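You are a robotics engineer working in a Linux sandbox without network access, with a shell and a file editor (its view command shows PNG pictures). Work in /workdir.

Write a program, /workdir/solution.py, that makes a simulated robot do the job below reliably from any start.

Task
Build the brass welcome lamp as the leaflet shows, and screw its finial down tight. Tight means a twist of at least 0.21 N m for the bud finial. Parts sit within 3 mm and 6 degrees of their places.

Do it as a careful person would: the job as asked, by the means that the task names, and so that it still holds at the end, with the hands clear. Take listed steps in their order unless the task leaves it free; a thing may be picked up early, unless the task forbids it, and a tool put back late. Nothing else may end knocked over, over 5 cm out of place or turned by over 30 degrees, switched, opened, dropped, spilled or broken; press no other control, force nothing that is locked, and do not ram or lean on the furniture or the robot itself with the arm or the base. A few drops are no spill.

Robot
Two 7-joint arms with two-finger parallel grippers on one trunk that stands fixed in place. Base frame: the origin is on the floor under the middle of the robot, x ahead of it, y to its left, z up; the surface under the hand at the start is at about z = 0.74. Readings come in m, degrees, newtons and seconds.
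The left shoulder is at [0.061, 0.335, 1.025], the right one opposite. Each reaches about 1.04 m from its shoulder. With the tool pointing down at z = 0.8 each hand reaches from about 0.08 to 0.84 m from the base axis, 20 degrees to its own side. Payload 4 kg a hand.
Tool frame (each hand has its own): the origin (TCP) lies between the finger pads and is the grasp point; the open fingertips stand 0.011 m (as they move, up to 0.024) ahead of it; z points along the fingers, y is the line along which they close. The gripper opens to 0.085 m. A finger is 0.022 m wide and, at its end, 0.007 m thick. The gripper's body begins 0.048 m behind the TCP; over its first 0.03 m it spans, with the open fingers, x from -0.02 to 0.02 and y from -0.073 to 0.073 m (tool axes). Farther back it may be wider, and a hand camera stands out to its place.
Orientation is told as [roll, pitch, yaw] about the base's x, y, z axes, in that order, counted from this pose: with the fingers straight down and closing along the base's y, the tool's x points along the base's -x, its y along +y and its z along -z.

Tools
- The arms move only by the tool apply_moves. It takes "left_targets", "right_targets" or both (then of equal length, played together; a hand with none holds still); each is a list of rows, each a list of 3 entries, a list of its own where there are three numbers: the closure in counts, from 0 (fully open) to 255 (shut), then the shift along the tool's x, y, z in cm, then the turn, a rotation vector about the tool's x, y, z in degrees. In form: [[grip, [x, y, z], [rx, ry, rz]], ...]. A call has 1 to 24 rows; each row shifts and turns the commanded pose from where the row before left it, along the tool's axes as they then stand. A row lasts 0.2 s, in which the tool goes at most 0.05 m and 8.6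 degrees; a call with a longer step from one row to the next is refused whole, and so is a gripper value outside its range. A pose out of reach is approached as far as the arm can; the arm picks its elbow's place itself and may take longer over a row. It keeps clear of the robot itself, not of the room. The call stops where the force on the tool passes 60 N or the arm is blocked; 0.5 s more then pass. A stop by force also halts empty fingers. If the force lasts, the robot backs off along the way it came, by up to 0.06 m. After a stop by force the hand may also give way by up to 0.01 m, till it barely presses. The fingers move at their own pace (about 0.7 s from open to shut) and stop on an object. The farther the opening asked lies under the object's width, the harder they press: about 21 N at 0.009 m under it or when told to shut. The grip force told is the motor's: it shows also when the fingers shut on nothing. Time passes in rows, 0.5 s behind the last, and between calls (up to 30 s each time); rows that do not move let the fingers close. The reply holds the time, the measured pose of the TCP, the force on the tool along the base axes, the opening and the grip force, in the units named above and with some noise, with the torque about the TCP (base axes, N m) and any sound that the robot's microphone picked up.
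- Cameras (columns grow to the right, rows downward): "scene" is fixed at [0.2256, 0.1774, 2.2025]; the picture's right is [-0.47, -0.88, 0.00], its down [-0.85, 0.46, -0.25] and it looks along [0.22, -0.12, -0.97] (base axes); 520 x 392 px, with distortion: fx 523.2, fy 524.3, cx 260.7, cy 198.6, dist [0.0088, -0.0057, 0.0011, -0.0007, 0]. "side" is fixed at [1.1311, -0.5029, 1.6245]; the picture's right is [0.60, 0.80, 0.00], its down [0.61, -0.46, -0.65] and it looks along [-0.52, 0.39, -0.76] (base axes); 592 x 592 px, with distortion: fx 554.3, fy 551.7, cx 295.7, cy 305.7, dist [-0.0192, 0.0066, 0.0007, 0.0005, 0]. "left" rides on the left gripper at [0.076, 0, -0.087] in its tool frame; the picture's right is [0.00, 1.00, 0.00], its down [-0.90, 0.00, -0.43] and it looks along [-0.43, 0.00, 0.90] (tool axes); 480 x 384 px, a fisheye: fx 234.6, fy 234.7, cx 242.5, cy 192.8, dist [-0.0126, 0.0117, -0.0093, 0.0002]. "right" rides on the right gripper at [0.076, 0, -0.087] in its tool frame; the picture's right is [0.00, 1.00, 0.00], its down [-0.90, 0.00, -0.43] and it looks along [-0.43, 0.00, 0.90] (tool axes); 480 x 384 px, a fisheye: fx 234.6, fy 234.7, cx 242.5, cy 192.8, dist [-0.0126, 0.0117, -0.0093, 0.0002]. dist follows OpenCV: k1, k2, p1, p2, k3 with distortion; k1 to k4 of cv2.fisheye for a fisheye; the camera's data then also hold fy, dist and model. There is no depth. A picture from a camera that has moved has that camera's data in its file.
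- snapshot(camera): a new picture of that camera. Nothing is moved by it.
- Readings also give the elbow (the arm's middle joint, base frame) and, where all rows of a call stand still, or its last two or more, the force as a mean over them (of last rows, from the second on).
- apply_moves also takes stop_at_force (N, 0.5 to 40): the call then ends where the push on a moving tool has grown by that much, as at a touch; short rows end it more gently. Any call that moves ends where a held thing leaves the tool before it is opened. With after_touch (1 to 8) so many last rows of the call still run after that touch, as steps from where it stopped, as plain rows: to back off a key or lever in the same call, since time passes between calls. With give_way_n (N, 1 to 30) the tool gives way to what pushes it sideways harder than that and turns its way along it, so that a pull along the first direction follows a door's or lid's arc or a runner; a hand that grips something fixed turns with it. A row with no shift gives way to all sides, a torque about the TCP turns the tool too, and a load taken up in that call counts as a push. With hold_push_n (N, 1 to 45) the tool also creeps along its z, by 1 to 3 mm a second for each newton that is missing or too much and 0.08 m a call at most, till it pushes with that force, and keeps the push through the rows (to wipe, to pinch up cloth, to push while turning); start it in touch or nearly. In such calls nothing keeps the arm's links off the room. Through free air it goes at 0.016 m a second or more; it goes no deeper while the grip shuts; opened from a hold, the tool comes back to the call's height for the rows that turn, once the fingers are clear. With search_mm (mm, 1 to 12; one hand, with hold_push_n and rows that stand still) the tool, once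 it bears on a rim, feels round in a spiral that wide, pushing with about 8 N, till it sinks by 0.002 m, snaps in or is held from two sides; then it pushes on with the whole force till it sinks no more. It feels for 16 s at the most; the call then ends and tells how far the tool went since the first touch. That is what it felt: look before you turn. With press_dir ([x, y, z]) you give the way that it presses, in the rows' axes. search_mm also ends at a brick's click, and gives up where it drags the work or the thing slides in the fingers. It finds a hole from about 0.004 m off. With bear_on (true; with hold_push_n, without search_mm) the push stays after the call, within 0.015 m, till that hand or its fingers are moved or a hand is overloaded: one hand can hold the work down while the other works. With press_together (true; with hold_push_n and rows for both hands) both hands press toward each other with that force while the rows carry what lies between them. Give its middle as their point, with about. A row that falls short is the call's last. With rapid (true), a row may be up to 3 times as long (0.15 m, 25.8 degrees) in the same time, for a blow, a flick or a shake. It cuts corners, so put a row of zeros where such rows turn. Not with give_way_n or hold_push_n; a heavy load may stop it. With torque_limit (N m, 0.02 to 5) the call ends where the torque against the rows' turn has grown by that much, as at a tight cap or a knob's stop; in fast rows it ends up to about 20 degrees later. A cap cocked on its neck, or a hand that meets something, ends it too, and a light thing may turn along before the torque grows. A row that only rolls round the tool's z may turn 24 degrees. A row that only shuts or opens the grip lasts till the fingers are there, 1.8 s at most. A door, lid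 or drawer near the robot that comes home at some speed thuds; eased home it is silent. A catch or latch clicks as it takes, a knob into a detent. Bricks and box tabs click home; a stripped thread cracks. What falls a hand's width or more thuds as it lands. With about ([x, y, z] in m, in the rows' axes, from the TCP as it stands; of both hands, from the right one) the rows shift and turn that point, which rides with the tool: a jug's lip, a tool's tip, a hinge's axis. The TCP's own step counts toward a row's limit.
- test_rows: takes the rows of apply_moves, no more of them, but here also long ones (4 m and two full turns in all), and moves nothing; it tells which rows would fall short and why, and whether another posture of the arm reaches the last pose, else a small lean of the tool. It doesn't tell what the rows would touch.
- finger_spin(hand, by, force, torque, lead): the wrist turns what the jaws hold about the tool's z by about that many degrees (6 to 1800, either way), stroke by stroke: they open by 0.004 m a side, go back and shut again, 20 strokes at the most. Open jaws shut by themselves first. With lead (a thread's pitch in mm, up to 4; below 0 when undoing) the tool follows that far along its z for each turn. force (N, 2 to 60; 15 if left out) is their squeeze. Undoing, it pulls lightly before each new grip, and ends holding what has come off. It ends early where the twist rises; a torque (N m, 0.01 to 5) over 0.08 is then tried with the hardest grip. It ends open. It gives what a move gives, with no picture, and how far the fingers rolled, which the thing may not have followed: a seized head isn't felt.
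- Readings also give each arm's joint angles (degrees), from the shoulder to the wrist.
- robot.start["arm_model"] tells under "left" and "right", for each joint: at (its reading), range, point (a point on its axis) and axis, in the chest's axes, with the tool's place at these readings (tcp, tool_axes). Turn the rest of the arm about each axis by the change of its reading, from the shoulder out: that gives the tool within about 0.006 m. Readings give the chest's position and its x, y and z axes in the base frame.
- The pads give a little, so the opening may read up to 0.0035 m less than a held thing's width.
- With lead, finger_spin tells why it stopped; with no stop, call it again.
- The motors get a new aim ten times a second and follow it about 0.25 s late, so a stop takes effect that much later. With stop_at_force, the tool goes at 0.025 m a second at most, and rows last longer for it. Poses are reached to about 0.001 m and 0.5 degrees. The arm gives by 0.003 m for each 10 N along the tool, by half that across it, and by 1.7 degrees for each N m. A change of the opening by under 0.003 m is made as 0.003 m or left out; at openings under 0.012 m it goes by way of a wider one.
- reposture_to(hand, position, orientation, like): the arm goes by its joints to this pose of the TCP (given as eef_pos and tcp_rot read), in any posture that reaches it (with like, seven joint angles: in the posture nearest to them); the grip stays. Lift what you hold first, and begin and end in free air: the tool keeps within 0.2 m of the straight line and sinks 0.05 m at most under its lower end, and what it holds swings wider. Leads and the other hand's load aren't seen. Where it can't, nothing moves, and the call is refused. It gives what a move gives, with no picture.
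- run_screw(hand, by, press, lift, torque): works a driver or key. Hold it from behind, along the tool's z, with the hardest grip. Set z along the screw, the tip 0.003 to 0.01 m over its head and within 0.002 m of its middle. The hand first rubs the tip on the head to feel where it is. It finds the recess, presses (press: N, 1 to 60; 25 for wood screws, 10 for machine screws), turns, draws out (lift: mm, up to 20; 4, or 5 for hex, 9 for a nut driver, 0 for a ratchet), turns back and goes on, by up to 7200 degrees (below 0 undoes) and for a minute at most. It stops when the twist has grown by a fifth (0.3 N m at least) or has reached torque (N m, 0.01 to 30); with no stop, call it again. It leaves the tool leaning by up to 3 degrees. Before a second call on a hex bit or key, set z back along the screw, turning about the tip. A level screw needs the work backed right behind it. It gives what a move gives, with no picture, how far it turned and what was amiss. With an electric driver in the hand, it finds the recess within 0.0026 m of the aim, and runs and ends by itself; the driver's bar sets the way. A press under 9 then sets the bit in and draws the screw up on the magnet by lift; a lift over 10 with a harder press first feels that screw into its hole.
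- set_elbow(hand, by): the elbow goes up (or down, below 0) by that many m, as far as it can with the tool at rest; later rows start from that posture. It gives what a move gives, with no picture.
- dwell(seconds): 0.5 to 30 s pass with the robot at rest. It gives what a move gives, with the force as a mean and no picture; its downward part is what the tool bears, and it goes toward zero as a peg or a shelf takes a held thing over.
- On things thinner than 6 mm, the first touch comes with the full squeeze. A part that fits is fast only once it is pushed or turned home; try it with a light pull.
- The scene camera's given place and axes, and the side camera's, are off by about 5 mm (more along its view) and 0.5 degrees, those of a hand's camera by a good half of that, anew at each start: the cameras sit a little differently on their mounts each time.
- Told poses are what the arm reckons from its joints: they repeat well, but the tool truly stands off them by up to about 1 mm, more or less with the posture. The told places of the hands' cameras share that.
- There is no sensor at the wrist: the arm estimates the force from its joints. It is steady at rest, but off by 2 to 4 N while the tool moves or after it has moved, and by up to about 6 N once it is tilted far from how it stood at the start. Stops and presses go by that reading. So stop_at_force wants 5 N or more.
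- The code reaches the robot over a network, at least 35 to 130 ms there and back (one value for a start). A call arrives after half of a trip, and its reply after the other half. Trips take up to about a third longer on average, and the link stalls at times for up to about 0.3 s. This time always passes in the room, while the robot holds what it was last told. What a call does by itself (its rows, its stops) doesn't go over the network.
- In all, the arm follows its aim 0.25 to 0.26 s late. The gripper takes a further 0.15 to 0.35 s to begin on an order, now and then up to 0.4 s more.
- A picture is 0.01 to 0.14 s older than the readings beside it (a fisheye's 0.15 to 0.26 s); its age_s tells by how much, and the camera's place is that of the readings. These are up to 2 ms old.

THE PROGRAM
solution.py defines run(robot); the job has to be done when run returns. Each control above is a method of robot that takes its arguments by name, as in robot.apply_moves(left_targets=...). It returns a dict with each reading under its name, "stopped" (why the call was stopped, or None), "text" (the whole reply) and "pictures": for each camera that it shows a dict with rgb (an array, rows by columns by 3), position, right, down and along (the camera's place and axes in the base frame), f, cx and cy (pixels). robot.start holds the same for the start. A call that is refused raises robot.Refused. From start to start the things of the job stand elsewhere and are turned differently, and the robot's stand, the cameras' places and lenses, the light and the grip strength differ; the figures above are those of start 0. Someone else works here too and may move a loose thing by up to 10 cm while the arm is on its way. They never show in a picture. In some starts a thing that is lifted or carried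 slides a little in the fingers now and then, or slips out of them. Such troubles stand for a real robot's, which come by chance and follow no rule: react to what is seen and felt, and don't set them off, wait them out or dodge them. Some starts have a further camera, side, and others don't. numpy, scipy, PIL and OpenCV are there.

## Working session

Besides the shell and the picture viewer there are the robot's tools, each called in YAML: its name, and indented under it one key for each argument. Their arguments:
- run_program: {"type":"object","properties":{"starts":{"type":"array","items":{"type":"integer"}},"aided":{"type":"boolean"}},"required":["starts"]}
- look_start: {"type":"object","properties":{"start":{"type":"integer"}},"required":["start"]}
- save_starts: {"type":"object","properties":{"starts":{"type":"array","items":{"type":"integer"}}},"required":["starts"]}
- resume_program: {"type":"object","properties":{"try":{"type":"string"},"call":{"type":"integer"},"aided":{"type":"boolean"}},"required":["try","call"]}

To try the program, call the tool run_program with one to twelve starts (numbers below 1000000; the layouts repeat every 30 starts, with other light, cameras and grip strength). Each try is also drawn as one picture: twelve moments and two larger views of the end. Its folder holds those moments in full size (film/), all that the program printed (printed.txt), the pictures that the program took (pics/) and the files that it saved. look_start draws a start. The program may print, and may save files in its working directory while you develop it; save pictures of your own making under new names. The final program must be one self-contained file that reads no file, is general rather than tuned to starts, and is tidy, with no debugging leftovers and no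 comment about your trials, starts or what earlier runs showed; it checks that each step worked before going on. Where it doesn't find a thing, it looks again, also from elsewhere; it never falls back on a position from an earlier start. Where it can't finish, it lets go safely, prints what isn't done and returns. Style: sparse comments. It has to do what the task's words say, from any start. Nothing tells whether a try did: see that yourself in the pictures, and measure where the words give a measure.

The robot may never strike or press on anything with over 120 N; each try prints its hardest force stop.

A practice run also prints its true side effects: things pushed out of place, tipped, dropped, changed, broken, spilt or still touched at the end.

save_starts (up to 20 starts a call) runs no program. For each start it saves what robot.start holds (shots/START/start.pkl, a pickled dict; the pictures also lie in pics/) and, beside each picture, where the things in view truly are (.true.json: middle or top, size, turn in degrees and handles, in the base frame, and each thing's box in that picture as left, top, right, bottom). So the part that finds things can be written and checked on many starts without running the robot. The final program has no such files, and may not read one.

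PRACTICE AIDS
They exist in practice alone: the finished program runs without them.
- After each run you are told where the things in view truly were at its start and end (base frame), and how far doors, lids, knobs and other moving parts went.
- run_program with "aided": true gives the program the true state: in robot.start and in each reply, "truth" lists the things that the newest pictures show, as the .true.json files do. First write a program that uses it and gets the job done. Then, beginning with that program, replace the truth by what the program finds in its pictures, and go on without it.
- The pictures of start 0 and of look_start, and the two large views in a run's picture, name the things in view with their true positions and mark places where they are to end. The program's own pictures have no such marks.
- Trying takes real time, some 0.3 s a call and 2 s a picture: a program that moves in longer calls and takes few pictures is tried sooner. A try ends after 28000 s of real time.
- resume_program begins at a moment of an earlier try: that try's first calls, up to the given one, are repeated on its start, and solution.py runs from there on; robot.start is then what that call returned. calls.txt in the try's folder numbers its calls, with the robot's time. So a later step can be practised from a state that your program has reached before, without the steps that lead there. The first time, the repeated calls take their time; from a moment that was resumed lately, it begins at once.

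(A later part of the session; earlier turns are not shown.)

```bash
cd /workdir; cat src/g_job.py
```

```text
# ---------------------------------------------------------------- the lamp

Seat = collections.namedtuple('Seat', 'base poses entry keep')
STEPS = [BELL, LARGE_DISH, BALL, HUB, *[ARM] * 6, CAP, SPOOL, SMALL_DISH, FINIAL, *[CUP] * 6]
LEVEL = {BELL: FOOT_DECK, LARGE_DISH: 63, BALL: 81, HUB: 121, CAP: 147, SPOOL: 160, SMALL_DISH: 204, FINIAL: 224}
IN_SLOT = shift(SLOT_AT, 0, HUB_DECK - TENON_DEPTH)
ON_PAD = shift(PEG_AT, 0, PAD_TOP)
PECKS = [(-0.2, 0), (-1.1, 0), (0.8, 0), (0, 1), (0, -1), (-2, 0), (1.8, 0), (-1.2, 1), (-1.2, -1), (1, 1), (1, -1)]
REACH = 625.0
SURVEY_LEVEL = 1045.0
TRIES = 30
TIGHT = 0.21

UPRIGHT = np.array([20, 20, 0.3, 0.01, 0.01, 30])
SEATED = np.array([2, 2, 1, 1.5, 1.5, 5])
GRIPPED = np.array([0.6, 1.2, 0.6, 1.0, 1.5, 1.5])
SLIPPED = np.array([6, 1.5, 6, 3, 15, 3])
IN_AIR = np.array([3, 3, 3, 2, 2, 2])


def lamp_before(foot, shape):
    """The lamp that stands in the way when that shape's turn comes, with arms wherever they might be."""
    steps = STEPS[:len(STEPS) - STEPS[::-1].index(shape) - 1]
    things = [foot] + [Thing(step, above(foot.pose, LEVEL[step])) for step in LEVEL if step in steps]
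    for spin in SPINS[::2]:
        arm = above(foot.pose, LEVEL[HUB]) @ spin @ IN_SLOT
        things += [Thing(step, pose) for step, pose in ((ARM, arm), (CUP, arm @ ON_PAD)) if step in steps]
    return things


def on_table(shape, poses):
    return Seat(None, [alike for pose in poses for alike in rolled(shape, pose)], 0, None)


def gap_to_lane(points, start, end):
    way = end - start
    share = np.clip((points - start) @ way / (way @ way + 1e-9), 0, 1)
    return length(points - start - share[..., None] * way)


def outline_of(thing):
    return carry(thing.pose, thing.shape.skin)[:, :2]


def has_moved(thing, pose, distance, angle):
    step = step_between(pose, thing.pose, thing.shape.centre)
    return length(step[:3]) > distance or length(step[3:]) > angle


def lies_flat(part, goal):
    error = step_between(goal, part.pose, part.shape.centre)
    return error[2] < 2.2 and length(error[3:5]) < 4


def sits_well(part, goal):
    return lies_flat(part, goal) and (part.shape is not SMALL_DISH or not has_moved(part, goal, math.inf, 2.5))


class Job:
    def __init__(self, robot):
        self.robot = robot
        self.hands = [Hand(robot, 'left'), Hand(robot, 'right')]
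        self.furniture, self.loose, self.lamp = [], [], []
        self.doubtful, self.askew, self.failures = [], [], []
        self.table = self.site = None
        self.surveys, self.boldness = 0, 0.0
        self.unsure, self.prepared, self.tight = True, False, False

    def things(self, *but):
        return [thing for thing in self.furniture + self.loose + self.lamp if thing not in but]

    def on_lamp(self, shape):
        return [thing for thing in self.lamp if thing.shape is shape]

    def other(self, hand):
        return self.hands[hand is self.hands[0]]

    # ------------------------------------------------------------ getting about

    def surroundings(self, hand):
        return Obstacles(self.things() + [self.other(hand).as_thing()])

    def travel(self, hand, goal):
        poses = route(hand, goal, self.surroundings(hand))
        if poses is None:
            raise Setback(f'no free way for the {hand.name} hand')
        hand.follow(poses)

    def park(self, hand):
        if length(hand.pose[:3, 3] - hand.home[:3, 3]) > 15:
            self.travel(hand, hand.home)
            hand.straighten()

    def wake(self):
        for hand in self.hands:
            hand.send(between(hand.pose, above(hand.pose, max(1090 - hand.pose[2, 3], 0))))
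        for hand in sorted(self.hands, key=lambda hand: -hand.pose[1, 3] * hand.side):
            hand.send(between(hand.pose, shift(hand.home[:3, 3] - hand.pose[:3, 3]) @ hand.pose))
            hand.straighten()

    def look_around(self, hand, offsets, targets=None):
        """Pictures from places beside the hand's own, as far as they are free, drawn back till the targets show."""
        start, obstacles, views = hand.pose, self.surroundings(hand), []
        margin = min(obstacles.clearance(hand, start, hand.opening, hand.held) - 1, 6)
        aside = unit(start[:3, 1] * [1, 1, 0])
        for offset in offsets:
            places = [shift(aside * offset * share + np.cross(aside, Z) * back) @ start
                      for share in (1.0, 0.5, 0.0) for back in range(0, 80, 12)]
            if targets is not None:
                places.sort(key=lambda place: -hand.view(None, place).sees(targets, 4.0).sum())
            ways = (between(hand.pose, place, 12.0) for place in places)
            hand.follow(next((poses for poses in ways if obstacles.allow(hand, poses, margin)), [hand.pose]))
            views.append(hand.look())
        return views

    # ------------------------------------------------------------ knowing where things are

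    def sweep(self):
        """Pictures of the whole table, from other places each time."""
        views, self.surveys = [], self.surveys + 1
        lanes = np.array([530, 380, 230, 80]) + (-35, 0, 35)[self.surveys % 3]
        for hand in self.hands:
            self.park(self.other(hand))
            hand.set_opening(FULL_OPENING)
            for x, yaw, ys in ((480, 90, lanes), (600, 270, lanes[::-1])):
                for y in ys:
                    self.travel(hand, shift(x, y * hand.side, SURVEY_LEVEL) @ turn(Z, yaw * hand.side) @ DOWN)
                    views.append(hand.look())
        return views

    def survey(self):
        """Finds the furniture, the lamp and the loose parts afresh."""
        views = self.sweep()
        if self.table is None:
            for hand in self.hands:
                hand.camera.balance([view.rgb for view in views if view.camera is hand.camera])
            calibrate(views, [], (14, 10, 6, 3, 2, 1.5))
            parts = find_parts(views, *find_furniture(views), KIT)
            calibrate(views, [part for part in parts if part.score > 0.6], (2.5, 1.5, 1.5))
        *self.table, self.furniture = find_furniture(views)
        if len(self.lamp) == 1 and not self.doubtful:
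            self.lamp = []
        if self.lamp:
            self.find_lamp(views)
        parts = find_parts(views, *self.table, self.furniture, self.missing(), self.lamp)
        self.lamp += [Thing(FOOT, shift(*part.pose[:2, 3], TABLE), UPRIGHT) for part in parts if part.shape is FOOT]
        self.loose = [part for part in parts if part.shape is not FOOT]
        for part in list(self.doubtful):
            if self.unseen()[part.shape] and self.shows(part, views):
                self.doubtful.remove(part)
                self.lamp.append(part)
        self.doubtful = [part for part in self.doubtful if self.unseen()[part.shape]]
        note('survey', [(p.shape.name, *p.centre.round().astype(int).tolist(), round(p.score, 2).item(), round(tilt_of(p.pose @ DOWN))) for p in parts], [step_between(h.camera.told, h.camera.pose, np.zeros(3)) for h in self.hands], self.table, [(f.shape.name, f.pose[:2, 3], round(heading(f.pose[:3, 0]))) for f in self.furniture])  #DEV
        if self.unseen() and (self.surveys % 3 or not self.lamp):
            raise Setback('not all parts were seen')

    def missing(self):
        return collections.Counter(KIT) - collections.Counter(part.shape for part in self.lamp)

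    def unseen(self):
        return self.missing() - collections.Counter(part.shape for part in self.loose)

    def shows(self, part, views):
        """Whether these views show the part in its place on the lamp."""
        trial, views = Thing(part.shape, part.pose, SEATED), best_views(part, views, 6)
        score = fit(trial, views, self.things(part), fine=(4, 2.5, 1.5, 1.5))
        note('SHOWS', part.shape.name, '%.2f' % score, step_between(part.pose, trial.pose, part.shape.centre))  #DEV
        return score > 0.33

    def widest(self):
        return (self.on_lamp(LARGE_DISH) or self.lamp)[0]

    def shift_lamp(self, way):
        for thing in self.lamp + self.doubtful:
            thing.pose = shift(way[0], way[1], 0) @ thing.pose

    def find_lamp(self, views):
        """Looks for the lamp all round the place where it stood, and for the arms or cups last put on it."""
        widest = self.widest()
        near = best_views(widest, views, 5)
        ways = sorted(lattice((-110, -110, 0), (110, 110, 0), 12.0)[::2], key=length)
        trials = []
        for way in [np.zeros(3), *ways]:
            trial = Thing(widest.shape, shift(way) @ widest.pose, UPRIGHT)
            trials.append((fit(trial, near, coarse=(6, 3), fine=()), trial))
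            if trials[-1][0] > 0.5:
                break
        self.shift_lamp(max(trials, key=lambda entry: entry[0])[1].centre - widest.centre)
        for part in self.on_lamp(self.lamp[-1].shape):
            if part.shape in (ARM, CUP) and not self.shows(part, views):
                self.lamp.remove(part)
                self.doubtful.append(part)

    def measure(self, thing, views, least, others=None, **options):
        """Fits the thing to the views; where they don't show it, it isn't where it was."""
        before = thing.pose
        others = self.things() if others is None else others
        others = [other for other in others if length(other.centre - thing.centre) < other.shape.radius + 150]
        score = fit(thing, views, others, **options)
        note_fit(sys._getframe(1).f_code.co_name, thing, views, others, score, before)  #DEV
        if score < least:
            thing.pose = before
            raise Setback(f'the {thing.shape.name} is not where it was expected')
        return score

    def confirm(self, part, views, others):
        """Measures a loose part, which the newest picture must still show."""
        self.measure(part, views, 0.3, others)
        if agreement([Edges(part, views[-1], others)], 0.8) < 0.27:
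            raise Setback(f'the {part.shape.name} has moved')

    def check_hold(self, hand, views):
        """Finds how the part sits in the fingers; its distance from the camera is kept unless it has clearly slid."""
        views, held, up = [view.in_tool_frame() for view in views], hand.held, hand.pose[2, :3]
        held.firm = 3.5 * unit(held.centre - hand.camera.pose[:3, 3])
        start, best = held.pose, self.measure(held, views, 0, []) + 0.1
        for drop in (0, 4, 8):
            slid = Thing(held.shape, shift(-drop * up) @ start, SLIPPED, 0.6 * unit(np.cross(Y, up)))
            score = self.measure(slid, views, 0, [], coarse=(9, 6, 4, 3))
            if score > best:
                note('SLID', held.shape.name, '%.2f %.2f' % (best - 0.1, score), step_between(held.pose, slid.pose, held.shape.centre))  #DEV
                held.pose, best = slid.pose, score
            if best > 0.55:
                break
        self.measure(held, views, 0.3, [])

    # ------------------------------------------------------------ taking and leaving

    def taking(self, part, slack=0.0):
        return Passage(self.things(part), [part], HOVER, 3.0 - self.boldness, slack, self.failures)

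    def leaving(self, seat, *but, slack=0.0):
        if seat.base is None:
            return Passage(self.things(*but), [], HOVER, 5.0, slack)
        return Passage(self.things(*but, *self.lamp), self.lamp, seat.entry + 14, 5.0, slack)

    def goals(self, seat):
        """The poses that a part may take in the seat, straight under those at which it enters."""
        base = np.eye(4) if seat.base is None else seat.base.pose
        return [above(base @ pose @ shift(seat.entry * Z), -seat.entry) for pose in seat.poses]

    def grasp(self, plan):
        """Shuts the hand on the part; False if the plan turns out not to suit the way the part lies."""
        hand, part, grip, way = plan
        other = self.other(hand)
        others = self.things() + [other.as_thing()] * bool(other.held)
        if not other.held:
            self.park(other)
        self.travel(hand, shift(way * HOVER) @ part.pose @ grip.pose)
        hand.set_opening(grip.opening)
        views = self.look_around(hand, (20, -20))
        score = self.measure(part, views, 0.1, others, coarse=(8, 5, 3, 3))
        if score < 0.55 and part in self.loose and second_look(part, views, others):
            return False
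        self.confirm(part, views, others)
        tool = part.pose @ grip.pose
        if self.taking(part, 0.8).tightness(hand, tool, way, grip.width, grip.opening) == math.inf:
            return False
        hand.settle(shift(way * HOVER) @ tool, 1.0)
        hand.grip, hand.way_out = grip, hand.pose
        self.failures.append(tool)
        if hand.feel(shift(way * 7) @ tool, 8, 5.0) or hand.feel(shift(way * 1.5) @ tool, 6, 1.5):
            raise Setback(f'the fingers met something on the way to the {part.shape.name}')
        self.confirm(part, views + [hand.look()], others)
        hand.settle(part.pose @ grip.pose, 0.7)
        hand.set_opening(grip.width - 12)
        if not -5 < hand.opening - grip.width < 2.5:
            raise Setback(f'the fingers did not shut on the {part.shape.name}')
        self.failures.pop()
        return True

    def pick(self, plan):
        hand, part, grip, way = plan
        if not self.grasp(plan):
            return False
        self.loose.remove(part)
        hand.held = Thing(part.shape, inverse(hand.pose) @ part.pose, GRIPPED)
        hand.back_out()
        self.check_hold(hand, [hand.look()])
        return True

    def pose_in(self, seat, hand):
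        """The number of the seat's pose that suits the way the part is held, or None."""
        leaving = self.leaving(seat, slack=2.0)
        tools = [goal @ inverse(hand.held.pose) for goal in self.goals(seat)]
        return cheapest((abs(heading(hand.pose[:3, 1] @ tool[:3, 1::-1])) / 400, number,
                         [(leaving, hand, tool, Z, *hand.grip[1:3])]) for number, tool in enumerate(tools))[1]

    def bring(self, hand, seat):
        """Carries the held part over the seat, and tells which of the seat's poses it is to take."""
        number = self.pose_in(seat, hand)
        if number is None:
            raise Setback(f'the {hand.held.shape.name} cannot be set down as it is held')
        self.travel(hand, above(self.goals(seat)[number] @ inverse(hand.held.pose), self.leaving(seat).distance))
        return number

    def put_down(self, hand, seat):
        shape, pose = hand.held.shape, self.goals(seat)[self.bring(hand, seat)]
        part = Thing(shape, pose, RESTING if pose[2, 2] > shape.rests[0][2, 2] - 0.01 else LYING)
        self.check_hold(hand, [hand.look()])
        tool = part.pose @ inverse(hand.held.pose)
        hand.move(above(tool, HOVER))
        hand.way_out = hand.pose
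        if hand.feel(above(tool, 5), 8, 5.0):
            raise Setback('the place is not free')
        hand.feel(above(tool, -1.5), 5, 1.0)
        hand.let_go()
        hand.back_out()
        self.loose.append(part)
        self.measure(part, [hand.look()], 0.3, coarse=(6, 4, 3))
< truncated lines 312-415 >
...ere."""
        _, plan = cheapest(ways_to_take(self.hands, part, TENON_GRIPS, self.taking(part)))
        if plan is None:
            return False
        giver, taker = plan.hand, self.other(plan.hand)
        meeting = Passage(self.things(part), [], HOVER, 13.0)
        _, choice = cheapest(ways_to_meet(giver, plan.grip, taker, all_grips(ARM), meeting))
        note('HAND OVER', part.centre, giver.name, choice and (choice[0][:3, 3], choice[1]))  #DEV
        if choice is None:
            return False
        pose, grip = choice
        if not self.pick(plan):
            return True
        self.travel(giver, pose @ plan.grip.pose)
        self.check_hold(giver, [giver.look()])
        part = Thing(ARM, giver.pose @ giver.held.pose, IN_AIR)
        if not self.grasp(Plan(taker, part, grip, -(part.pose @ grip.pose)[:3, 2])):
            raise Setback('the other hand cannot take the arm')
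        taker.held, taker.way_out = Thing(ARM, inverse(taker.pose) @ part.pose, GRIPPED), None
        giver.way_out = giver.pose @ shift(-HOVER * Z)
        giver.let_go()
        giver.back_out()
        self.park(giver)
        self.check_hold(taker, [taker.look()])
        self.get_rid(taker)
        return True

    # ------------------------------------------------------------ making room

    def choose_site(self):
        """The place within both hands' reach to which the foot is most easily slid."""
        here = self.lamp[0].pose[:2, 3]
        fixed = [outline_of(thing) for thing in self.furniture]
        loose = [(outline_of(part), part.shape) for part in self.loose]
        least, best = math.inf, here
        for site in [here, *lattice((self.table[0][0] + 85, -180), (620, 180), 15.0)]:
            reach = [length(site - hand.shoulder[:2]) for hand in self.hands]
            if max(reach) > REACH + 12 * (site is here) or min(reach) < 440:
                continue
            overlap = max([0] + [max(78 - gap_to_lane(points, here, site).min(), 95 - length(points - site).min())
                                 for points in fixed])
            cost = 0.05 * overlap if site is here else 1 + length(site - here) / 150 + overlap
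            for points, shape in loose:
                if site is not here and gap_to_lane(points, here, site).min() < 76:
                    cost += 1
                elif length(points - site).min() < (125 if shape in STEPS[4:] else 90):
                    cost += 0.6
            if cost < least:
                least, best = cost, site
        return best

    def site_foot(self):
        foot = self.lamp[0]
        here, self.site = foot.pose[:2, 3], self.choose_site()
        note('SITE', here, self.site)  #DEV
        if length(self.site - here) < 1:
            return True
        blocking = [part for part in self.loose if gap_to_lane(outline_of(part), here, self.site).min() < 76]
        if any(self.set_aside(part, self.can_take) for part in blocking):
            return False
        way = shift(*(self.site - here), 0)
        around = Obstacles(self.things(foot))
        there = Passage(self.things(foot), [Thing(FOOT, way @ foot.pose)], HOVER, 5.0)
        options = [(cost, plan, passages + [(there, plan.hand, way @ tool, plan.way, *plan.grip[1:3])])
                   for cost, plan, passages in ways_to_take(self.hands, foot, GRIPS[FOOT], self.taking(foot))
                   for tool in [foot.pose @ plan.grip.pose]
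                   if plan.way is not Z and around.allow(plan.hand, between(tool, way @ tool), 4)]
        _, plan = cheapest(options)
        if plan is None:
            raise Setback('the foot cannot be slid')
        if self.grasp(plan):
            hand, start = plan.hand, plan.hand.pose
            hand.feel(shift(*(self.site - foot.pose[:2, 3]), 0) @ start, 35, 5.0)
            self.shift_lamp(hand.pose[:3, 3] - start[:3, 3])
            hand.way_out = shift(plan.way * HOVER) @ hand.pose
            hand.let_go()
            hand.back_out()
            self.measure(foot, self.look_around(hand, (20, -20)), 0.3, coarse=(10, 6, 4, 3))
        return False

    def make_room(self):
        """Moves away the parts that the growing lamp would shut in."""
        return not any(not self.can_take(part) and self.set_aside(part, self.can_take) for part in list(self.loose))

    # ------------------------------------------------------------ assembling

    def free_seats(self, shape):
        foot = self.lamp[0]
        if shape is ARM:
            seats = [Seat(self.on_lamp(HUB)[0], [spin @ IN_SLOT], TENON_DEPTH, None) for spin in SPINS[::4]]
        elif shape is CUP:
            poses = [ON_PAD @ spin for spin in SPINS]
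            seats = [Seat(arm, poses, ARM.high[2] - PAD_TOP, None) for arm in self.on_lamp(ARM)]
        else:
            spins = SPINS
            if shape is SMALL_DISH:
                spins = [turn(Z, heading(self.on_lamp(HUB)[0].pose[:3, 0])) @ spin for spin in SPINS[2::4]]
            seats = [Seat(foot, [above(spin, LEVEL[shape]) for spin in spins], ROD_TOP - LEVEL[shape],
                          lambda points: points[:, 2] > max(LEVEL[shape] + 2, 160))]
        taken = [part.pose[:3, 3] for part in self.on_lamp(shape)]
        return [seat for seat in seats if all(length(self.goals(seat)[0][:3, 3] - place) > 12 for place in taken)]

    def best_plan(self, parts):
        """The cheapest way found to bring one of these like parts to a free seat: its cost, plan and seat."""
        best = math.inf, None, None
        for seat, part in itertools.product(self.free_seats(parts[0].shape), parts):
            takes = ways_to_take(self.hands, part, GRIPS[part.shape], self.taking(part))
            cost, plan = cheapest(ways_to_carry(takes, self.goals(seat), self.leaving(seat, part)))
            if cost < best[0]:
                best = cost, plan, seat
            if cost < 0.7:
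                break
        return best

    def can_add(self, part):
        return self.best_plan([part])[0] < 3.5

    def aim(self, hand, seat):
        """Measures the seat and the held part in the same pictures."""
        mouth = carry(seat.base.pose @ seat.poses[0], [seat.entry * Z, max(seat.entry - 25, 0) * Z])
        views = self.look_around(hand, (45, -45, 0), mouth)
        widest = self.widest()
        trial = Thing(widest.shape, widest.pose, UPRIGHT)
        self.measure(trial, views, 0.15, self.things(widest), coarse=(8, 5, 3), fine=())
        if has_moved(trial, widest.pose, 2.0, 90):
            self.shift_lamp(trial.centre - widest.centre)
        before = seat.base.pose
        self.measure(seat.base, views, 0.25, keep=seat.keep, fine=(4, 2.5, 1.5, 1.5))
        if seat.base.shape is HUB:
            for arm in self.on_lamp(ARM):
                arm.pose = seat.base.pose @ inverse(before) @ arm.pose
        self.check_hold(hand, views)

    def insert(self, hand, tool, entry):
        """Lowers the held part into its seat, trying places close by while it lands on the rim."""
        ahead = unit(hand.pose[:3, 0] * [1, 1, 0])
        for a, b in PECKS:
            mouth = shift(a * ahead + b * np.cross(Z, ahead) + entry * Z) @ tool
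            hand.come_down(mouth)
            hand.feel(above(hand.pose, -10.5), 5, 0.7)
            note('peck', a, b, 'off line', hand.pose[:3, 3] - mouth[:3, 3])  #DEV
            depth = mouth[2, 3] - hand.pose[2, 3]
            if (hand.held.shape is FINIAL and depth > 2.5) or (depth > 4 and hand.press_down(tool[2, 3])):
                return
            hand.move(above(hand.pose, mouth[2, 3] + 8 - hand.pose[2, 3]), 4.0)
        raise Setback(f'the {hand.held.shape.name} does not go in')

    def screw_down(self, hand, seated):
        """Turns the finial till the twist stops it, following it no lower than its seat."""
        hand.held = None
        for _ in range(8):
            if hand.spin(540, 1.2 * TIGHT):
                return
            hand.move(above(hand.pose, max(seated - hand.pose[2, 3], 0)))
        raise Setback('the finial turns without coming tight')

    def tighten(self):
        finial = self.on_lamp(FINIAL)[0]
        _, plan = cheapest(ways_to_take(self.hands, finial, GRIPS[FINIAL], self.taking(finial)))
        if plan is None or not self.grasp(plan):
            raise Setback('neither hand gets at the finial')
        hand = plan.hand
        self.screw_down(hand, hand.pose[2, 3] - (finial.pose[2, 3] - TABLE - LEVEL[FINIAL]))
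        tight = hand.spin(120, 2 * TIGHT) or hand.spin(120, 1.3 * TIGHT)
        views = self.withdraw(hand)
        self.measure(finial, views, 0.25)
        note('TIGHT', tight, finial.pose[2, 3] - TABLE - LEVEL[FINIAL])  #DEV
        self.tight = tight and finial.pose[2, 3] - TABLE - LEVEL[FINIAL] < 2.5

    def withdraw(self, hand):
        """Lets go and rises from the lamp, with two looks at it."""
        hand.let_go()
        hand.way_out = above(hand.pose, hand.way_out[2, 3] - hand.pose[2, 3])
        hand.move(above(hand.pose, 40), 8.0)
        views = [hand.look()]
        hand.back_out()
        return views + [hand.look()]

    def reseat(self, hand, grip, part, goal):
        """Takes hold of a part that sits badly, and turns it about its own axis or else presses it into its place."""
        tool, hand.grip, hand.way_out = part.pose @ grip.pose, grip, hand.pose
        hand.move(above(tool, hand.pose[2, 3] - tool[2, 3]))
        if hand.feel(above(tool, 3), 6, 3.0):
            return
        hand.settle(tool)
        hand.set_opening(grip.width - 12)
        hand.held = Thing(part.shape, inverse(grip.pose), GRIPPED)
        if lies_flat(part, goal):
            hand.move(shift(part.pose[:3, 3] - goal[:3, 3]) @ goal @ inverse(part.pose) @ hand.pose, 2.0)
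        else:
            hand.move(above(goal @ grip.pose, max(part.pose[2, 3] - goal[2, 3], 0) + 1.5), 2.0)
            hand.press_down((goal @ grip.pose)[2, 3])

    def add(self, shape):
        parts = [part for part in self.loose if part.shape is shape]
        if not parts:
            raise Setback(f'no {shape.name} is in sight')
        cost, plan, seat = self.best_plan(parts)
        if plan is None:
            return self.unblock(parts)
        hand = plan.hand
        note('ADD', shape.name, plan.part.centre, hand.name, np.array(plan.grip[1:]), 'cost %.2f' % cost, 'way', plan.way)  #DEV
        if not self.pick(plan):
            return
        number = self.bring(hand, seat)
        self.aim(hand, seat)
        part = Thing(shape, self.goals(seat)[number], SEATED)
        self.doubtful = [other for other in self.doubtful if length(other.centre - part.centre) > 12] + [part]
        grip = plan.grip._replace(pose=inverse(hand.held.pose))
        tool = part.pose @ grip.pose
        hand.way_out = above(tool, max(seat.entry + 14, 60))
        self.insert(hand, tool, seat.entry)
        if shape is FINIAL:
            self.screw_down(hand, tool[2, 3])
        views = self.withdraw(hand)
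        if shape is HUB:
            self.find_slots(part, views)
        goal = part.pose
        self.measure(part, views, 0.25, fine=(4, 2.5, 1.5, 1.5))
        note('PLACED', shape.name, step_between(goal, part.pose, shape.centre))  #DEV
        for _ in range(4 if shape is SMALL_DISH else 2):
            if shape is not FINIAL and not sits_well(part, goal):
                self.reseat(hand, grip, part, goal)
                self.measure(part, self.withdraw(hand), 0.25, fine=(4, 2.5, 1.5, 1.5))
                note('RESEATED', shape.name, step_between(goal, part.pose, shape.centre))  #DEV
        self.lamp.append(self.doubtful.pop())
        self.askew += [part] * (shape is not FINIAL and not sits_well(part, goal))
        self.boldness, self.failures, self.unsure = 0.0, [], not self.missing()

    def find_slots(self, hub, views):
        trials = [Thing(HUB, hub.pose @ turn(Z, angle), SEATED) for angle in range(0, 60, 4)]
        hub.pose = max(trials, key=lambda trial: fit(trial, views, self.things(hub), fine=(2.5, 1.5))).pose

    # ------------------------------------------------------------ the whole job

    def free_hands(self):
        """Backs both hands out of where they are, and sets down what they hold."""
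        for hand in sorted(self.hands, key=lambda hand: bool(hand.held)):
            if hand.grip and not hand.held:
                hand.let_go()
            hand.back_out()
            if not hand.held and self.other(hand).held:
                self.park(hand)
        for hand in self.hands:
            try:
                if hand.held:
                    self.check_hold(hand, [hand.look()])
                    self.get_rid(hand)
            except Setback:
                hand.back_out()
                if hand.held:
                    self.lay_down(hand)

    def advance(self):
        """Does the next thing that the job needs."""
        if self.unsure:
            self.free_hands()
            self.survey()
            self.unsure = False
        elif len(self.lamp) == 1 and not self.prepared:
            self.prepared = self.site_foot() and self.make_room()
        elif self.on_lamp(FINIAL) and not self.tight:
            self.tighten()
        else:
            self.add(STEPS[len(self.lamp) - 1])

    def build(self):
        if self.table is None: self.wake()  #DEV
        #FINAL self.wake()
        most, tries, trouble = 0, 0, 'the work does not get on'
        while self.unsure or self.missing():
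            if tries > TRIES:
                raise Setback(trouble)
            note_state(self, 'survey' if self.unsure else STEPS[len(self.lamp) - 1].name)  #DEV
            try:
                self.advance()
            except (Setback, ValueError) as error:
                note('SETBACK', error, '' if isinstance(error, Setback) else traceback.format_exc())  #DEV
                self.unsure, self.prepared, trouble = True, False, str(error)
                CALLS[1] += 1  #DEV
                if CALLS[1] > MAX_SETBACKS: raise Setback('dev limit')  #DEV
            most, tries = max(most, len(self.lamp)), 0 if len(self.lamp) > most else tries + 1

    def retire(self):
        """Sets down what the hands hold and takes them clear of the work."""
        for step in (self.free_hands, self.free_hands, *(functools.partial(self.park, hand) for hand in self.hands)):
            with contextlib.suppress(Setback):
                step()

    def shortcomings(self):
        lines = [f'{shape.name}: {count} not on the lamp' for shape, count in self.missing().items()]
        lines += [f'{part.shape.name}: sits askew' for part in self.askew if part in self.lamp]
        return lines + ['finial: not tight'] * (not self.tight)


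def run(robot):
    job = Job(robot)
    try:
        job.build()
    except Setback as trouble:
        print('Stopped:', trouble)
    finally:
        note_save(job)  #DEV
        job.retire()
    shortcomings = job.shortcomings()
    print('Not done: ' + '; '.join(shortcomings) if shortcomings else 'The lamp is built and its finial is tight.')
```

```bash
cd /workdir; sed -n 308,420p src/g_job.py
```

```text
        hand.let_go()
        hand.back_out()
        self.loose.append(part)
        self.measure(part, [hand.look()], 0.3, coarse=(6, 4, 3))

    def get_rid(self, hand):
        """Sets the held part down in a roomy place, as upright as it can be."""
        part = Thing(hand.held.shape, hand.pose @ hand.held.pose)
        for rest, spot in itertools.product(part.shape.rests, self.spots(part)):
            seat = on_table(part.shape, [spot @ spin @ rest for spin in SPINS[::2]])
            if self.pose_in(seat, hand) is not None:
                return self.put_down(hand, seat)
        raise Setback(f'there is no place for the {part.shape.name}')

    def lay_down(self, hand):
        """Lowers whatever the fingers hold till it touches the table, and lets go."""
        part = Thing(hand.held.shape, hand.pose @ hand.held.pose)
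        for spot in self.spots(part):
            poses = route(hand, shift(spot[:3, 3] + 110 * Z - part.centre) @ hand.pose, self.surroundings(hand))
            if poses:
                hand.follow(poses)
                hand.way_out = hand.pose
                hand.feel(above(hand.pose, -table_clearance(hand.pose, hand.opening)), 6, 4.0)
                hand.let_go()
                hand.back_out()
                return
        raise Setback(f'there is no way to set the {part.shape.name} down')

    def spots(self, part):
        """Roomy places within easy reach, clear of the table's edges, the lamp and the foot's way to its site."""
        low, high = self.table
        size = part.shape.radius
        places = lattice(low + size + 25, high - size - 25, 20.0)
        room = cKDTree(np.concatenate([outline_of(thing) for thing in self.things(part)])).query(places)[0] - size
        reach = np.min([length(places - hand.shoulder[:2]) for hand in self.hands], 0)
        edge = np.minimum(places - low, high - places).min(1)
        cost = 3 * np.maximum(1 - room / 70, 0) + 6 * np.maximum(1 - edge / 200, 0) ** 2
        cost += ((reach - 480) / 150) ** 4 + length(places - part.centre[:2]) / 500
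        free = (room > 12) & (length(places - self.site) > 165 + size)
        free &= gap_to_lane(places, self.lamp[0].pose[:2, 3], self.site) > 85 + size
        chosen = []
        for place in places[free][np.argsort(cost[free])]:
            if all(length(place - other) > 45 for other in chosen):
                chosen.append(place)
        return [shift(*place, TABLE) for place in chosen[:60]]

    def can_take(self, part):
        """Whether a hand will get at the part, with a grip that can right it, when its turn comes."""
        lamp = lamp_before(Thing(FOOT, shift(*self.site, TABLE)), part.shape)
        gone = [other for other in self.loose if STEPS.index(other.shape) < STEPS.index(part.shape)]
        taking = Passage(self.things(part, *self.lamp, *gone) + lamp, [part], HOVER, 3.5)
        return cheapest(ways_to_take(self.hands, part, righting_grips(part), taking))[0] < 5

    def set_aside(self, part, *tests):
        """Moves the part, as upright as can be, to where it passes the first test possible; False if nowhere."""
        here = part.pose
        if part.shape is ARM and here[2, 2] < 0.7 and self.hand_over(part):
            return True

        def passes(test, pose):
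            part.pose = pose
            passed = has_moved(part, here, 40, 360) or abs(pose[2, 2] - here[2, 2]) > 0.3 or test is tests[0]
            passed = passed and test(part)
            part.pose = here
            return passed

        takes = ways_to_take(self.hands, part, all_grips(part.shape), self.taking(part))
        takes = [take for take in takes if cheapest([take])[1]]
        leaving = self.leaving(on_table(part.shape, []), part)
        for rest, test in itertools.product(part.shape.rests, tests):
            suited = [take for take in takes if can_rest(part.shape, rest, take[1].grip)]
            for spot in self.spots(part)[:30] if suited else []:
                poses = [spot @ spin @ rest for spin in SPINS[::2]]
                if cheapest(ways_to_carry(suited, on_table(part.shape, poses).poses, leaving))[1] is None:
                    continue
                if abs(rest[2, 2]) > 0.99:
                    seat = on_table(part.shape, poses if passes(test, poses[0]) else [])
                else:
                    seat = on_table(part.shape, [pose for pose in poses if passes(test, pose)])
                _, plan = cheapest(ways_to_carry(suited, seat.poses, leaving))
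                if plan:
                    note('SET ASIDE', part.shape.name, part.centre, 'to', seat.poses[0][:2, 3], plan.hand.name, plan.grip[1:], test.__name__, 'tilt', round(tilt_of(here @ DOWN)), round(tilt_of(rest @ DOWN)))  #DEV
                    if self.pick(plan):
                        self.put_down(plan.hand, seat)
                    return True
        return False

    def unblock(self, parts):
        """Moves one of these parts to a better place, or else a neighbour that hems it in."""
        for tests in ((self.can_add, self.can_take), (self.can_add, bool)):
            if any(self.set_aside(part, *tests) for part in parts):
                return

        def gap(other):
            return min(length(other.centre - part.centre) for part in parts) - other.shape.radius

        def out_of_the_way(other):
            return gap(other) > 130 and self.can_take(other)

        neighbours = sorted((other for other in self.loose if other not in parts and gap(other) < 70), key=gap)
        if not any(self.set_aside(other, out_of_the_way) for other in neighbours):
            note('BOLDER', self.boldness)  #DEV
            self.boldness = (self.boldness + 1.5) % 6
            if not self.boldness:
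                raise Setback(f'the {parts[0].shape.name} lies where neither hand can take it')

    def hand_over(self, part):
        """Stands up an arm that lies on its side: one hand lifts it by the tenon, the other takes it from there."""
        _, plan = cheapest(ways_to_take(self.hands, part, TENON_GRIPS, self.taking(part)))
        if plan is None:
            return False
        giver, taker = plan.hand, self.other(plan.hand)
        meeting = Passage(self.things(part), [], HOVER, 13.0)
```

```bash
cd /workdir; cat src/f_plan.py; cat src/b_shapes.py
```

```text
# ---------------------------------------------------------------- grips and plans

Grip = collections.namedtuple('Grip', 'pose width opening cost')
Plan = collections.namedtuple('Plan', 'hand part grip way')
SPINS = [turn(Z, angle) for angle in range(0, 360, 15)]
PITCHES = (0, 20, -20, -32, -40, 45, -45)
ANY_PITCH = range(-165, 181, 15)
HOVER = 60.0
STEEPEST = 53.0


def pinches(width, point, depth, pitches=PITCHES, corner=0, spare=14.0, frame=np.eye(4), cost=0.0):
    """Grips with the point that far behind the fingertips, near the pads' low (corner 1) or high (-1) corner."""
    grips = []
    for pitch in pitches:
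        on_pad = -9 * corner * np.clip(pitch / 25, -1, 1), 0, tip_depth(width) - depth
        pose = frame @ shift(point) @ turn(Y, pitch) @ DOWN @ inverse(shift(on_pad))
        slant = wrap(pitch, 90) if abs(pitch) > 70 else pitch
        grips.append(Grip(pose, width, min(width + spare, FULL_OPENING), cost + (slant / 55) ** 2))
    return grips


def all_round(*families):
    return [grip._replace(pose=spin @ grip.pose) for grips in families for grip in grips for spin in SPINS]


def either_way(*families):
    return [grip._replace(pose=grip.pose @ turn(Z, roll)) for grips in families for grip in grips for roll in (0, 180)]


def lengthwise(rest):
    """Upright grips on the two ends of an arm that lies on its side."""
    grips = []
    for z, yaw in itertools.product(range(12, 23, 2), (-6, -3, 0, 3, 6)):
        end = shift(carry(rest, (ARM.low[0], 0, z))) @ turn(Z, heading(rest[:3, 0]) + 90)
        frame = inverse(rest) @ end @ shift(0, -40, 0) @ turn(Z, yaw)
        across, along, _ = uncarry(frame, ARM.skin).T
        along = along[np.abs(across) < 11]
        grips += pinches(80, (0, (along.min() + along.max()) / 2, 0), 2.6, (0,), frame=frame, cost=0.5 + abs(yaw) / 20)
    return grips


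GRIPS = {
    FOOT: all_round(pinches(8, 62 * Z, 12, (-40, -48), spare=28)),
    BELL: all_round(pinches(29.4, 33 * Z, 7)),
    LARGE_DISH: all_round(pinches(26, 9 * Z, 2.5, corner=1)),
    BALL: all_round(pinches(38, 20 * Z, 8)),
    HUB: all_round(pinches(78, 6 * Z, 2.5, corner=1)),
    CAP: all_round(pinches(63, 4.5 * Z, 2.5, corner=1, spare=10)),
    SPOOL: all_round(pinches(28, 43.6 * Z, 7)),
    SMALL_DISH: all_round(pinches(26, 11 * Z, 2.5, corner=1, spare=10)),
    FINIAL: all_round(pinches(32, 17.5 * Z, 7, (0,))),
    CUP: all_round(pinches(38, 21 * Z, 6)),
    ARM: either_way(pinches(ARM_WIDTH, (16, 0, 20), 3, (0, 16, 30), spare=13),
                    pinches(ARM_WIDTH, (25, 0, 27), 7, (-16, 0, 16, 30, 44), spare=13, cost=0.4)),
}
SPARE_GRIPS = {
    BELL: all_round(pinches(45, 5 * Z, 5, ANY_PITCH, cost=0.3), pinches(29.4, 33 * Z, 4, (60, -60, 75, -75))),
    BALL: all_round(pinches(38, 20 * Z, 8, ANY_PITCH, cost=0.3)),
    HUB: all_round(*(pinches(78, 10 * Z, 2.5, ANY_PITCH, corner, cost=0.3) for corner in (1, -1))),
    CAP: all_round(*(pinches(63, 4 * Z, 2.5, ANY_PITCH, corner, cost=0.3) for corner in (1, -1))),
    SPOOL: all_round(pinches(28, 43.6 * Z, 5, ANY_PITCH, cost=0.3)),
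    FINIAL: all_round(pinches(32, 17.5 * Z, 7, (42, -42, 47, -47)), pinches(32, 17.5 * Z, 7, ANY_PITCH, cost=0.3)),
    CUP: all_round(pinches(38, 21 * Z, 5, ANY_PITCH, cost=0.3),
                   *(pinches(38, 21 * Z, 3, (120, -120, 135, -135, 150, -150, 180), corner, cost=0.6)
                     for corner in (1, -1))),
    ARM: either_way(*map(lengthwise, ARM.rests[1:]),
                    *(pinches(width, point, depth, range(-64, 49, 16), spare=10, cost=0.5) for width, point, depth in (
                        (ARM_WIDTH, (22, 0, 24), 4), (ARM_WIDTH, (36, 0, 28), 5), (22, (PEG_AT, 0, 26), 4)))),
}
TENON_GRIPS = either_way(*(pinches(TENON_HEIGHT, (-3, side * TENON_HEIGHT / 2, 0), 3.4, (6,), frame=turn(X, side * 90))
                           for side in (1, -1)))


class Passage:
    """Rates the straight way on which a hand comes to a pose to grip or to let go."""

    def __init__(self, things, own, distance, margin, slack=0.0, failures=()):
        self.things, self.own, self.failures = Obstacles(things), Obstacles(own), failures
        self.distance, self.margin, self.slack, self.known = distance, margin, slack, {}

    def remembered(self, rate, hand, tool, way, *more):
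        key = rate.__name__, hand.name, (tool.round(2) + 0.0).tobytes(), way[2] == 1, *more
            self.known[key] = rate(hand, tool, way, *more)

    def strain(self, hand, tool, way):
        if tilt_of(tool) > STEEPEST + 3 * self.slack:
            return math.inf
        return max(hand.strain(tool), hand.strain(shift(way * self.distance) @ tool))

    def tightness(self, hand, tool, way, width, opening):
        poses = [shift(way * far) @ tool for far in np.linspace(0, self.distance, int(self.distance / 18) + 2)]
        if table_clearance(tool, width) < 0.4 - self.slack / 2 or not hand.reaches(poses):
            return math.inf
        least, own = self.things.clearance(hand, tool, width), 4.0
        for pose in poses:
            least = min(least, self.things.clearance(hand, pose, opening))
            own = min(own, self.own.clearance(hand, pose, opening))
            if min(least - self.margin, own - 0.4) < -self.slack:
                return math.inf
        misses = (step_between(tool, failure, np.zeros(3)) for failure in self.failures)
        failed = sum(length(miss[:3]) < 2.5 and length(miss[3:]) < 5 for miss in misses)
        return math.inf if failed > 1 else 2 * (1 - least / FAR) ** 3 + 1.5 * (1 - own / 4) ** 2 + 2 * failed


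def cheapest(options):
    """Each option is a choice and the passages that it takes; they are looked at closely only while they can win."""
    rated = [(cost + sum(passage.remembered(passage.strain, *where[:3]) for passage, *where in passages),
              choice, passages) for cost, choice, passages in options]
    least, best = math.inf, None
    for cost, choice, passages in sorted(rated, key=lambda entry: entry[0]):
        if cost >= least:
            break
        for passage, *where in passages:
            if cost < least:
                cost += passage.remembered(passage.tightness, *where)
        if cost < least:
            least, best = cost, choice
    return least, best


def all_grips(shape):
    return GRIPS[shape] + SPARE_GRIPS.get(shape, [])


def rolled(shape, pose):
    """The poses in which a part that lies in that pose looks the same."""
    return [pose] if shape is ARM or abs(pose[2, 2]) > 0.99 else [pose @ spin for spin in SPINS]


def can_rest(shape, rest, grip):
    """Whether the grip can set its part down in that way."""
    tools = (pose @ grip.pose for pose in rolled(shape, above(rest, TABLE)))
    return any(tilt_of(tool) < STEEPEST and table_clearance(tool, grip.width) > 0.4 for tool in tools)


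@functools.cache
def resting_grips(shape, count):
    return [grip for grip in all_grips(shape) if any(can_rest(shape, rest, grip) for rest in shape.rests[:count])]


def righting_grips(part):
    """The grips that can set the part down upright, or at least more so than it lies."""
    better = [tilt_of(rest @ DOWN) < tilt_of(part.pose @ DOWN) - 20 for rest in part.shape.rests]
    return resting_grips(part.shape, max(sum(better), 1)) + TENON_GRIPS * (part.shape is ARM)


def ways_to_take(hands, part, grips, passage):
    for hand in hands:
        for grip in grips:
            tool = part.pose @ grip.pose
            for cost, way in ((0.0, Z), (1.5, -tool[:3, 2])):
                if passage.remembered(passage.strain, hand, tool, way) < math.inf:
                    yield grip.cost + cost, Plan(hand, part, grip, way), [(passage, hand, tool, way, *grip[1:3])]


def ways_to_carry(takes, goals, leaving):
    for cost, plan, passages in takes:
        for goal in goals:
            tool = goal @ plan.grip.pose
            if tool[2, 2] < -0.5 and leaving.remembered(leaving.strain, plan.hand, tool, Z) < math.inf:
                yield cost, plan, passages + [(leaving, plan.hand, tool, Z, *plan.grip[1:3])]


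def hands_apart(first, second):
    """Whether two hands can come to these grips on one part, and leave them, without touching."""
    backs = [shift(-far * Z) for far in (0, 15, 30)]
    pairs = [(first.pose, second.pose @ back) for back in backs] + [(first.pose @ back, second.pose) for back in backs]
    return all(gripper(second.opening).distance(carry(inverse(b) @ a, gripper(first.opening).skin)).min() > 5
               for a, b in pairs)


def ways_to_meet(giver, given, taker, grips, passage):
    """Poses in the air at which the taker, coming from its own side, can grip what the giver holds."""
    for grip in filter(functools.partial(hands_apart, given), grips):
        first, second = given.pose[:3, 2], grip.pose[:3, 2]
        up, left, axes = -unit(first + second), unit(second - first) * giver.side, np.eye(4)
        axes[:3, :3] = np.cross(left, up), left, up
        for x, y, z, yaw in itertools.product((420, 500, 580), range(-240, 241, 120), (110, 190, 270), (-25, 0, 25)):
            pose = shift(x, y, TABLE + z) @ turn(Z, yaw) @ axes
            passages = [(passage, hand, pose @ each.pose, -(pose @ each.pose)[:3, 2], *each[1:3])
                        for hand, each in ((giver, given), (taker, grip))]
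            yield grip.cost + z / 200, (pose, grip), passages

# ---------------------------------------------------------------- shapes of the things

class Outline:
    """A closed anticlockwise polygon with a table of signed distances to it."""
    CELL, RIM = 0.25, 10.0

    def __init__(self, corners):
        self.corners = np.array(corners, float)
        self.low = self.corners.min(0) - self.RIM
        self.high = self.corners.max(0) + self.RIM
        axes = [np.arange(a, b + 2 * self.CELL, self.CELL) for a, b in zip(self.low, self.high)]
        grid = np.stack(np.meshgrid(*axes, indexing='ij'), -1)
        nearest, inside = np.full(grid.shape[:2], 1e9), np.zeros(grid.shape[:2], bool)
        for a, b in zip(self.corners, np.roll(self.corners, -1, 0)):
            side, offset = b - a, grid - a
            if max(abs(a[0]), abs(b[0])) > 0.02:
                part = np.clip(offset @ side / (side @ side), 0, 1)
                nearest = np.minimum(nearest, length(offset - part[..., None] * side))
            if side[1]:
                crosses = (a[1] > grid[..., 1]) != (b[1] > grid[..., 1])
                inside ^= crosses & (offset[..., 0] < offset[..., 1] * side[0] / side[1])
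        self.table = np.where(inside, -nearest, nearest).astype(np.float32)

    def distance(self, u, v):
        cu, cv = np.clip(u, self.low[0], self.high[0]), np.clip(v, self.low[1], self.high[1])
        i = ((cu - self.low[0]) / self.CELL + 0.5).astype(int)
        j = ((cv - self.low[1]) / self.CELL + 0.5).astype(int)
        return self.table[i, j] + np.hypot(u - cu, v - cv)


class Turned:
    """A body of revolution about z; a corner's third number is the depth of the lobes there."""

    def __init__(self, profile, lobes=0, x=0.0):
        self.profile = np.array([(*corner, 0)[:3] for corner in profile], float)
        self.lobes, self.x = lobes, x
        self.outline = Outline(self.profile[:, :2])

    def distance(self, points):
        x, y = points[..., 0] - self.x, points[..., 1]
        radius = np.hypot(x, y)
        if self.lobes:
            plain = self.profile[self.profile[:, 2] == 0, 0].max()
            outer, _, depth = self.profile[self.profile[:, 0].argmax()]
            radius = radius - np.cos(self.lobes * np.arctan2(y, x)) * np.interp(radius, (plain, outer), (0, depth))
        return self.outline.distance(radius, points[..., 2])

    def rings(self, count):
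        angle = np.arange(count) * 2 * np.pi / count
        radius = self.profile[:, :1] + self.profile[:, 2:] * np.cos(self.lobes * angle)
        height = np.broadcast_to(self.profile[:, 1:2], radius.shape)
        return np.stack([self.x + radius * np.cos(angle), radius * np.sin(angle), height], -1)

    def edges(self):
        """Both ends of each mesh edge and the normals of the two faces that meet in it."""
        grid = self.rings(96 if self.profile[:, 0].max() > 35 else 48)
        onward, around = np.roll(grid, -1, 0), np.roll(grid, -1, 1)
        normal = unit(np.cross(around - onward, np.roll(around, -1, 0) - grid))
        both = ([grid, around, np.roll(normal, 1, 0), normal], [onward, grid, np.roll(normal, 1, 1), normal])
        edges = np.concatenate([np.stack(part, 2).reshape(-1, 4, 3) for part in both])
        return edges[np.hypot(edges[:, :2, 0] - self.x, edges[:, :2, 1]).max(1) > 0.1]


class Slab:
    """A polygon in x and z drawn out along y."""

    def __init__(self, corners, width, y=0.0):
        self.outline, self.width, self.y = Outline(corners), width, y

    def distance(self, points):
        flat = self.outline.distance(points[..., 0], points[..., 2])
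        across = np.abs(points[..., 1] - self.y) - self.width / 2
        return np.hypot(np.maximum(flat, 0), np.maximum(across, 0)) + np.minimum(np.maximum(flat, across), 0)

    def edges(self):
        corner = np.insert(self.outline.corners, 1, self.y, 1)
        onward, half = np.roll(corner, -1, 0), Y * self.width / 2
        normal = unit(np.cross(Y, onward - corner))
        face = np.broadcast_to(Y, normal.shape)
        parts = ([corner + half, onward + half, normal, face], [onward - half, corner - half, normal, -face],
                 [corner - half, corner + half, np.roll(normal, 1, 0), normal])
        return np.concatenate([np.stack(part, 1) for part in parts])


class Shape:
    """Solids, the ways they rest on a table (roll, pitch), and the turn about z that changes nothing."""

    def __init__(self, name, solids, rests=((0, 0),), period=0.0, marks=()):
        self.name, self.solids, self.period = name, solids, period
        edges = np.concatenate([solid.edges() for solid in solids])
        edges = np.concatenate([edges, np.reshape(marks, (-1, 4, 3))])
        pieces = np.ceil(length(edges[:, 1] - edges[:, 0]) / 2.6).astype(int)
        share = np.concatenate([(np.arange(n) + 0.5) / n for n in pieces])[:, None]
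        edges, pieces = np.repeat(edges, pieces, 0), np.repeat(pieces, pieces)
        points = edges[:, 0] + share * (edges[:, 1] - edges[:, 0])
        bare = self.distance(points) > -0.3
        self.points, self.faces = points[bare], edges[bare, 2:]
        self.along = ((edges[:, 1] - edges[:, 0]) / pieces[:, None])[bare]
        self.sharp = np.einsum('ni,ni->n', self.faces[:, 0], self.faces[:, 1]) < 0.55
        self.brass = (np.hypot(*self.points[:, :2].T) > BORE + 0.5) | (period == 360)
        self.low, self.high = self.points.min(0), self.points.max(0)
        self.centre = (self.low + self.high) / 2
        self.radius = length(self.points - self.centre).max()
        self.skin = self.sample_skin(max(3.0, self.radius / 35))
        self.rests = [self.lying(turn(Y, pitch) @ turn(X, roll)) for roll, pitch in rests]

    def distance(self, points):
        return np.min([solid.distance(points) for solid in self.solids], 0)

    def sample_skin(self, spacing):
        grid = lattice(self.low, self.high, spacing)
        points = np.concatenate([self.points, grid[np.abs(self.distance(grid) + 0.7) < 1.0]])
        return points[np.unique(np.floor(points / spacing), axis=0, return_index=True)[1]]

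    def lying(self, tilt):
        """The pose with that tilt whose lowest point is at height 0 and whose centre is over the origin."""
        centre = carry(tilt, self.centre)
        return shift(-centre[0], -centre[1], -carry(tilt, self.points)[:, 2].min()) @ tilt


def sleeve(profile, lobes=0):
    return Turned([(BORE, 0), *profile, (BORE, profile[-1][1])], lobes)


def pitched(*angles):
    return [(0, angle) for angle in angles]


def slot_rims():
    corners = [(SLOT_AT + a * SLOT_LENGTH / 2, b * SLOT_WIDTH / 2, HUB_DECK)
               for a, b in ((-1, -1), (1, -1), (1, 1), (-1, 1))]
    rims = [carry(turn(Z, angle), corners) for angle in range(0, 360, 60)]
    return [(a, b, Z, unit(np.cross(Z, b - a))) for rim in rims for a, b in zip(rim, np.roll(rim, -1, 0))]


AXIS = 0.01
BORE = 4.5
ROD_RADIUS, ROD_TOP, PITCH, FOOT_DECK = 4.0, 236.0, 1.0, 28.0
HUB_DECK, SLOT_AT, SLOT_LENGTH, SLOT_WIDTH = 17.5, 26.5, 15.0, 7.6
TENON_HEIGHT, TENON_DEPTH, ARM_WIDTH = 20.6, 13.5, 6.6
PEG_AT, PAD_TOP = 62.2, 28.0

FOOT = Shape('foot', [
    Turned([(AXIS, 0), (65.7, 0), (65.7, 4.8), (58.5, 7.9), (57.5, 15), (25, 22.7), (25, FOOT_DECK),
            (AXIS, FOOT_DECK)]),
    Turned([(AXIS, 20), (ROD_RADIUS, 20), (ROD_RADIUS, ROD_TOP - 1), (3, ROD_TOP), (AXIS, ROD_TOP)])])
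BELL = Shape('bell sleeve', [sleeve([(22.5, 0), (22.8, 8.4), (16.6, 14.5), (11.6, 27.2), (14.6, 31), (14.8, 35)])],
             pitched(0, 12, 107, 180))
LARGE_DISH = Shape('large dish', [sleeve([(13, 0), (47, 0.8), (60, 4.3), (70.5, 11.2, 2.9), (68.9, 11.5, 2.9), (58, 7),
                                          (44, 3.5), (13, 3), (13, 18)], 16)], pitched(0, 180), 22.5)
BALL = Shape('ball sleeve', [sleeve([(13, 0), (13, 4), (10.1, 6), (19.2, 13.6), (19.2, 26.4), (10.1, 34), (13, 36),
                                     (13, 40)])], pitched(0, 67, 90))
HUB = Shape('hub', [sleeve([(37, 0), (37, 2), (39, 7), (39, 14), (37.7, HUB_DECK), (13.8, HUB_DECK), (13.8, 25)])],
            pitched(0, 90, 180), 60, slot_rims())
CAP = Shape('hub cap', [sleeve([(31.3, 0), (31.5, 7.6), (17.5, 10.8), (13.8, 14)])], pitched(0, 90, 180))
SPOOL = Shape('spool sleeve', [sleeve([(14, 0), (14, 4), (9, 7.2), (9, 19.4), (11.7, 21), (11.7, 24.6), (9, 26.2),
                                       (9, 38.4), (14, 41.6), (14, 45.6)])], pitched(0, 90))
SMALL_DISH = Shape('small dish', [sleeve([(13, 0), (31, 1.5), (40.5, 7), (44.3, 14.6, 2.1), (43, 14.8, 2.1), (38, 9),
                                          (28, 4.5), (13, 3.5), (13, 19.7)], 6)], pitched(0, 180), 60)
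FINIAL = Shape('finial', [Turned([(4, 0), (14, 0), (14, 3.2), (10.8, 3.4), (16.1, 12), (15.8, 22.8), (4, 37.5),
                                  (0.7, 48), (AXIS, 48), (AXIS, 14), (4, 14)])], pitched(0, 90, 127))
CUP = Shape('oil cup', [Turned([(3.7, 0), (10.8, 0), (10.8, 2.5), (7.8, 5.5), (8.5, 9.8), (18, 15.4), (19.4, 26),
                                (17.7, 26), (16.5, 17), (8, 14), (AXIS, 14), (AXIS, 11), (3.7, 11)])],
            pitched(0, 63, 85, 180))
ARM = Shape('arm', [
    Slab([(-6.8, 0), (6.8, 0), (6.8, TENON_DEPTH), (12.6, TENON_DEPTH), (26.4, 21.6), (31.6, 23.4), (58, 17.9),
          (58, 26), (39, 32), (29.4, 33.3), (25.9, 31.8), (13, 20.6), (-6.8, 20.6)], ARM_WIDTH),
    Turned([(AXIS, 16.3), (5.5, 16.5), (10.2, 23), (11, PAD_TOP), (2.6, PAD_TOP), (2.4, 36), (1.5, 37), (AXIS, 37)],
           x=PEG_AT)], ((0, 16), (90, -6), (-90, -6)), 360)
RACK = Shape('rack', [Slab([(-50, 0), (50, 0), (50, 6), (40, 6), (40, 24), (24, 24), (24, 6), (-16.5, 6), (-16.5, 20),
                            (-50, 20)], 240)], period=360)
LEAFLET = Shape('leaflet', [Slab([(0, 0), (190, 0), (165, 258), (157, 258)], 424)], period=360)
PAD = [(-11, -40), (11, -40), (11, 7), (9.8, 9.7), (7, 10.9), (-7, 10.9), (-9.8, 9.7), (-11, 7)]
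PAD_BACK = [(-7.5, -40), (7.5, -40), (7.5, 2), (-7.5, 2)]
FINGERS = Shape('open fingers', [Slab(corners, width, side * y) for side in (-1, 1)
                                 for corners, width, y in ((PAD, 6.6, 45.95), (PAD_BACK, 10, 50.8))])
KIT = {FOOT: 1, BELL: 1, LARGE_DISH: 1, BALL: 1, HUB: 1, ARM: 6, CAP: 1, SPOOL: 1, SMALL_DISH: 1, FINIAL: 1, CUP: 6}
```

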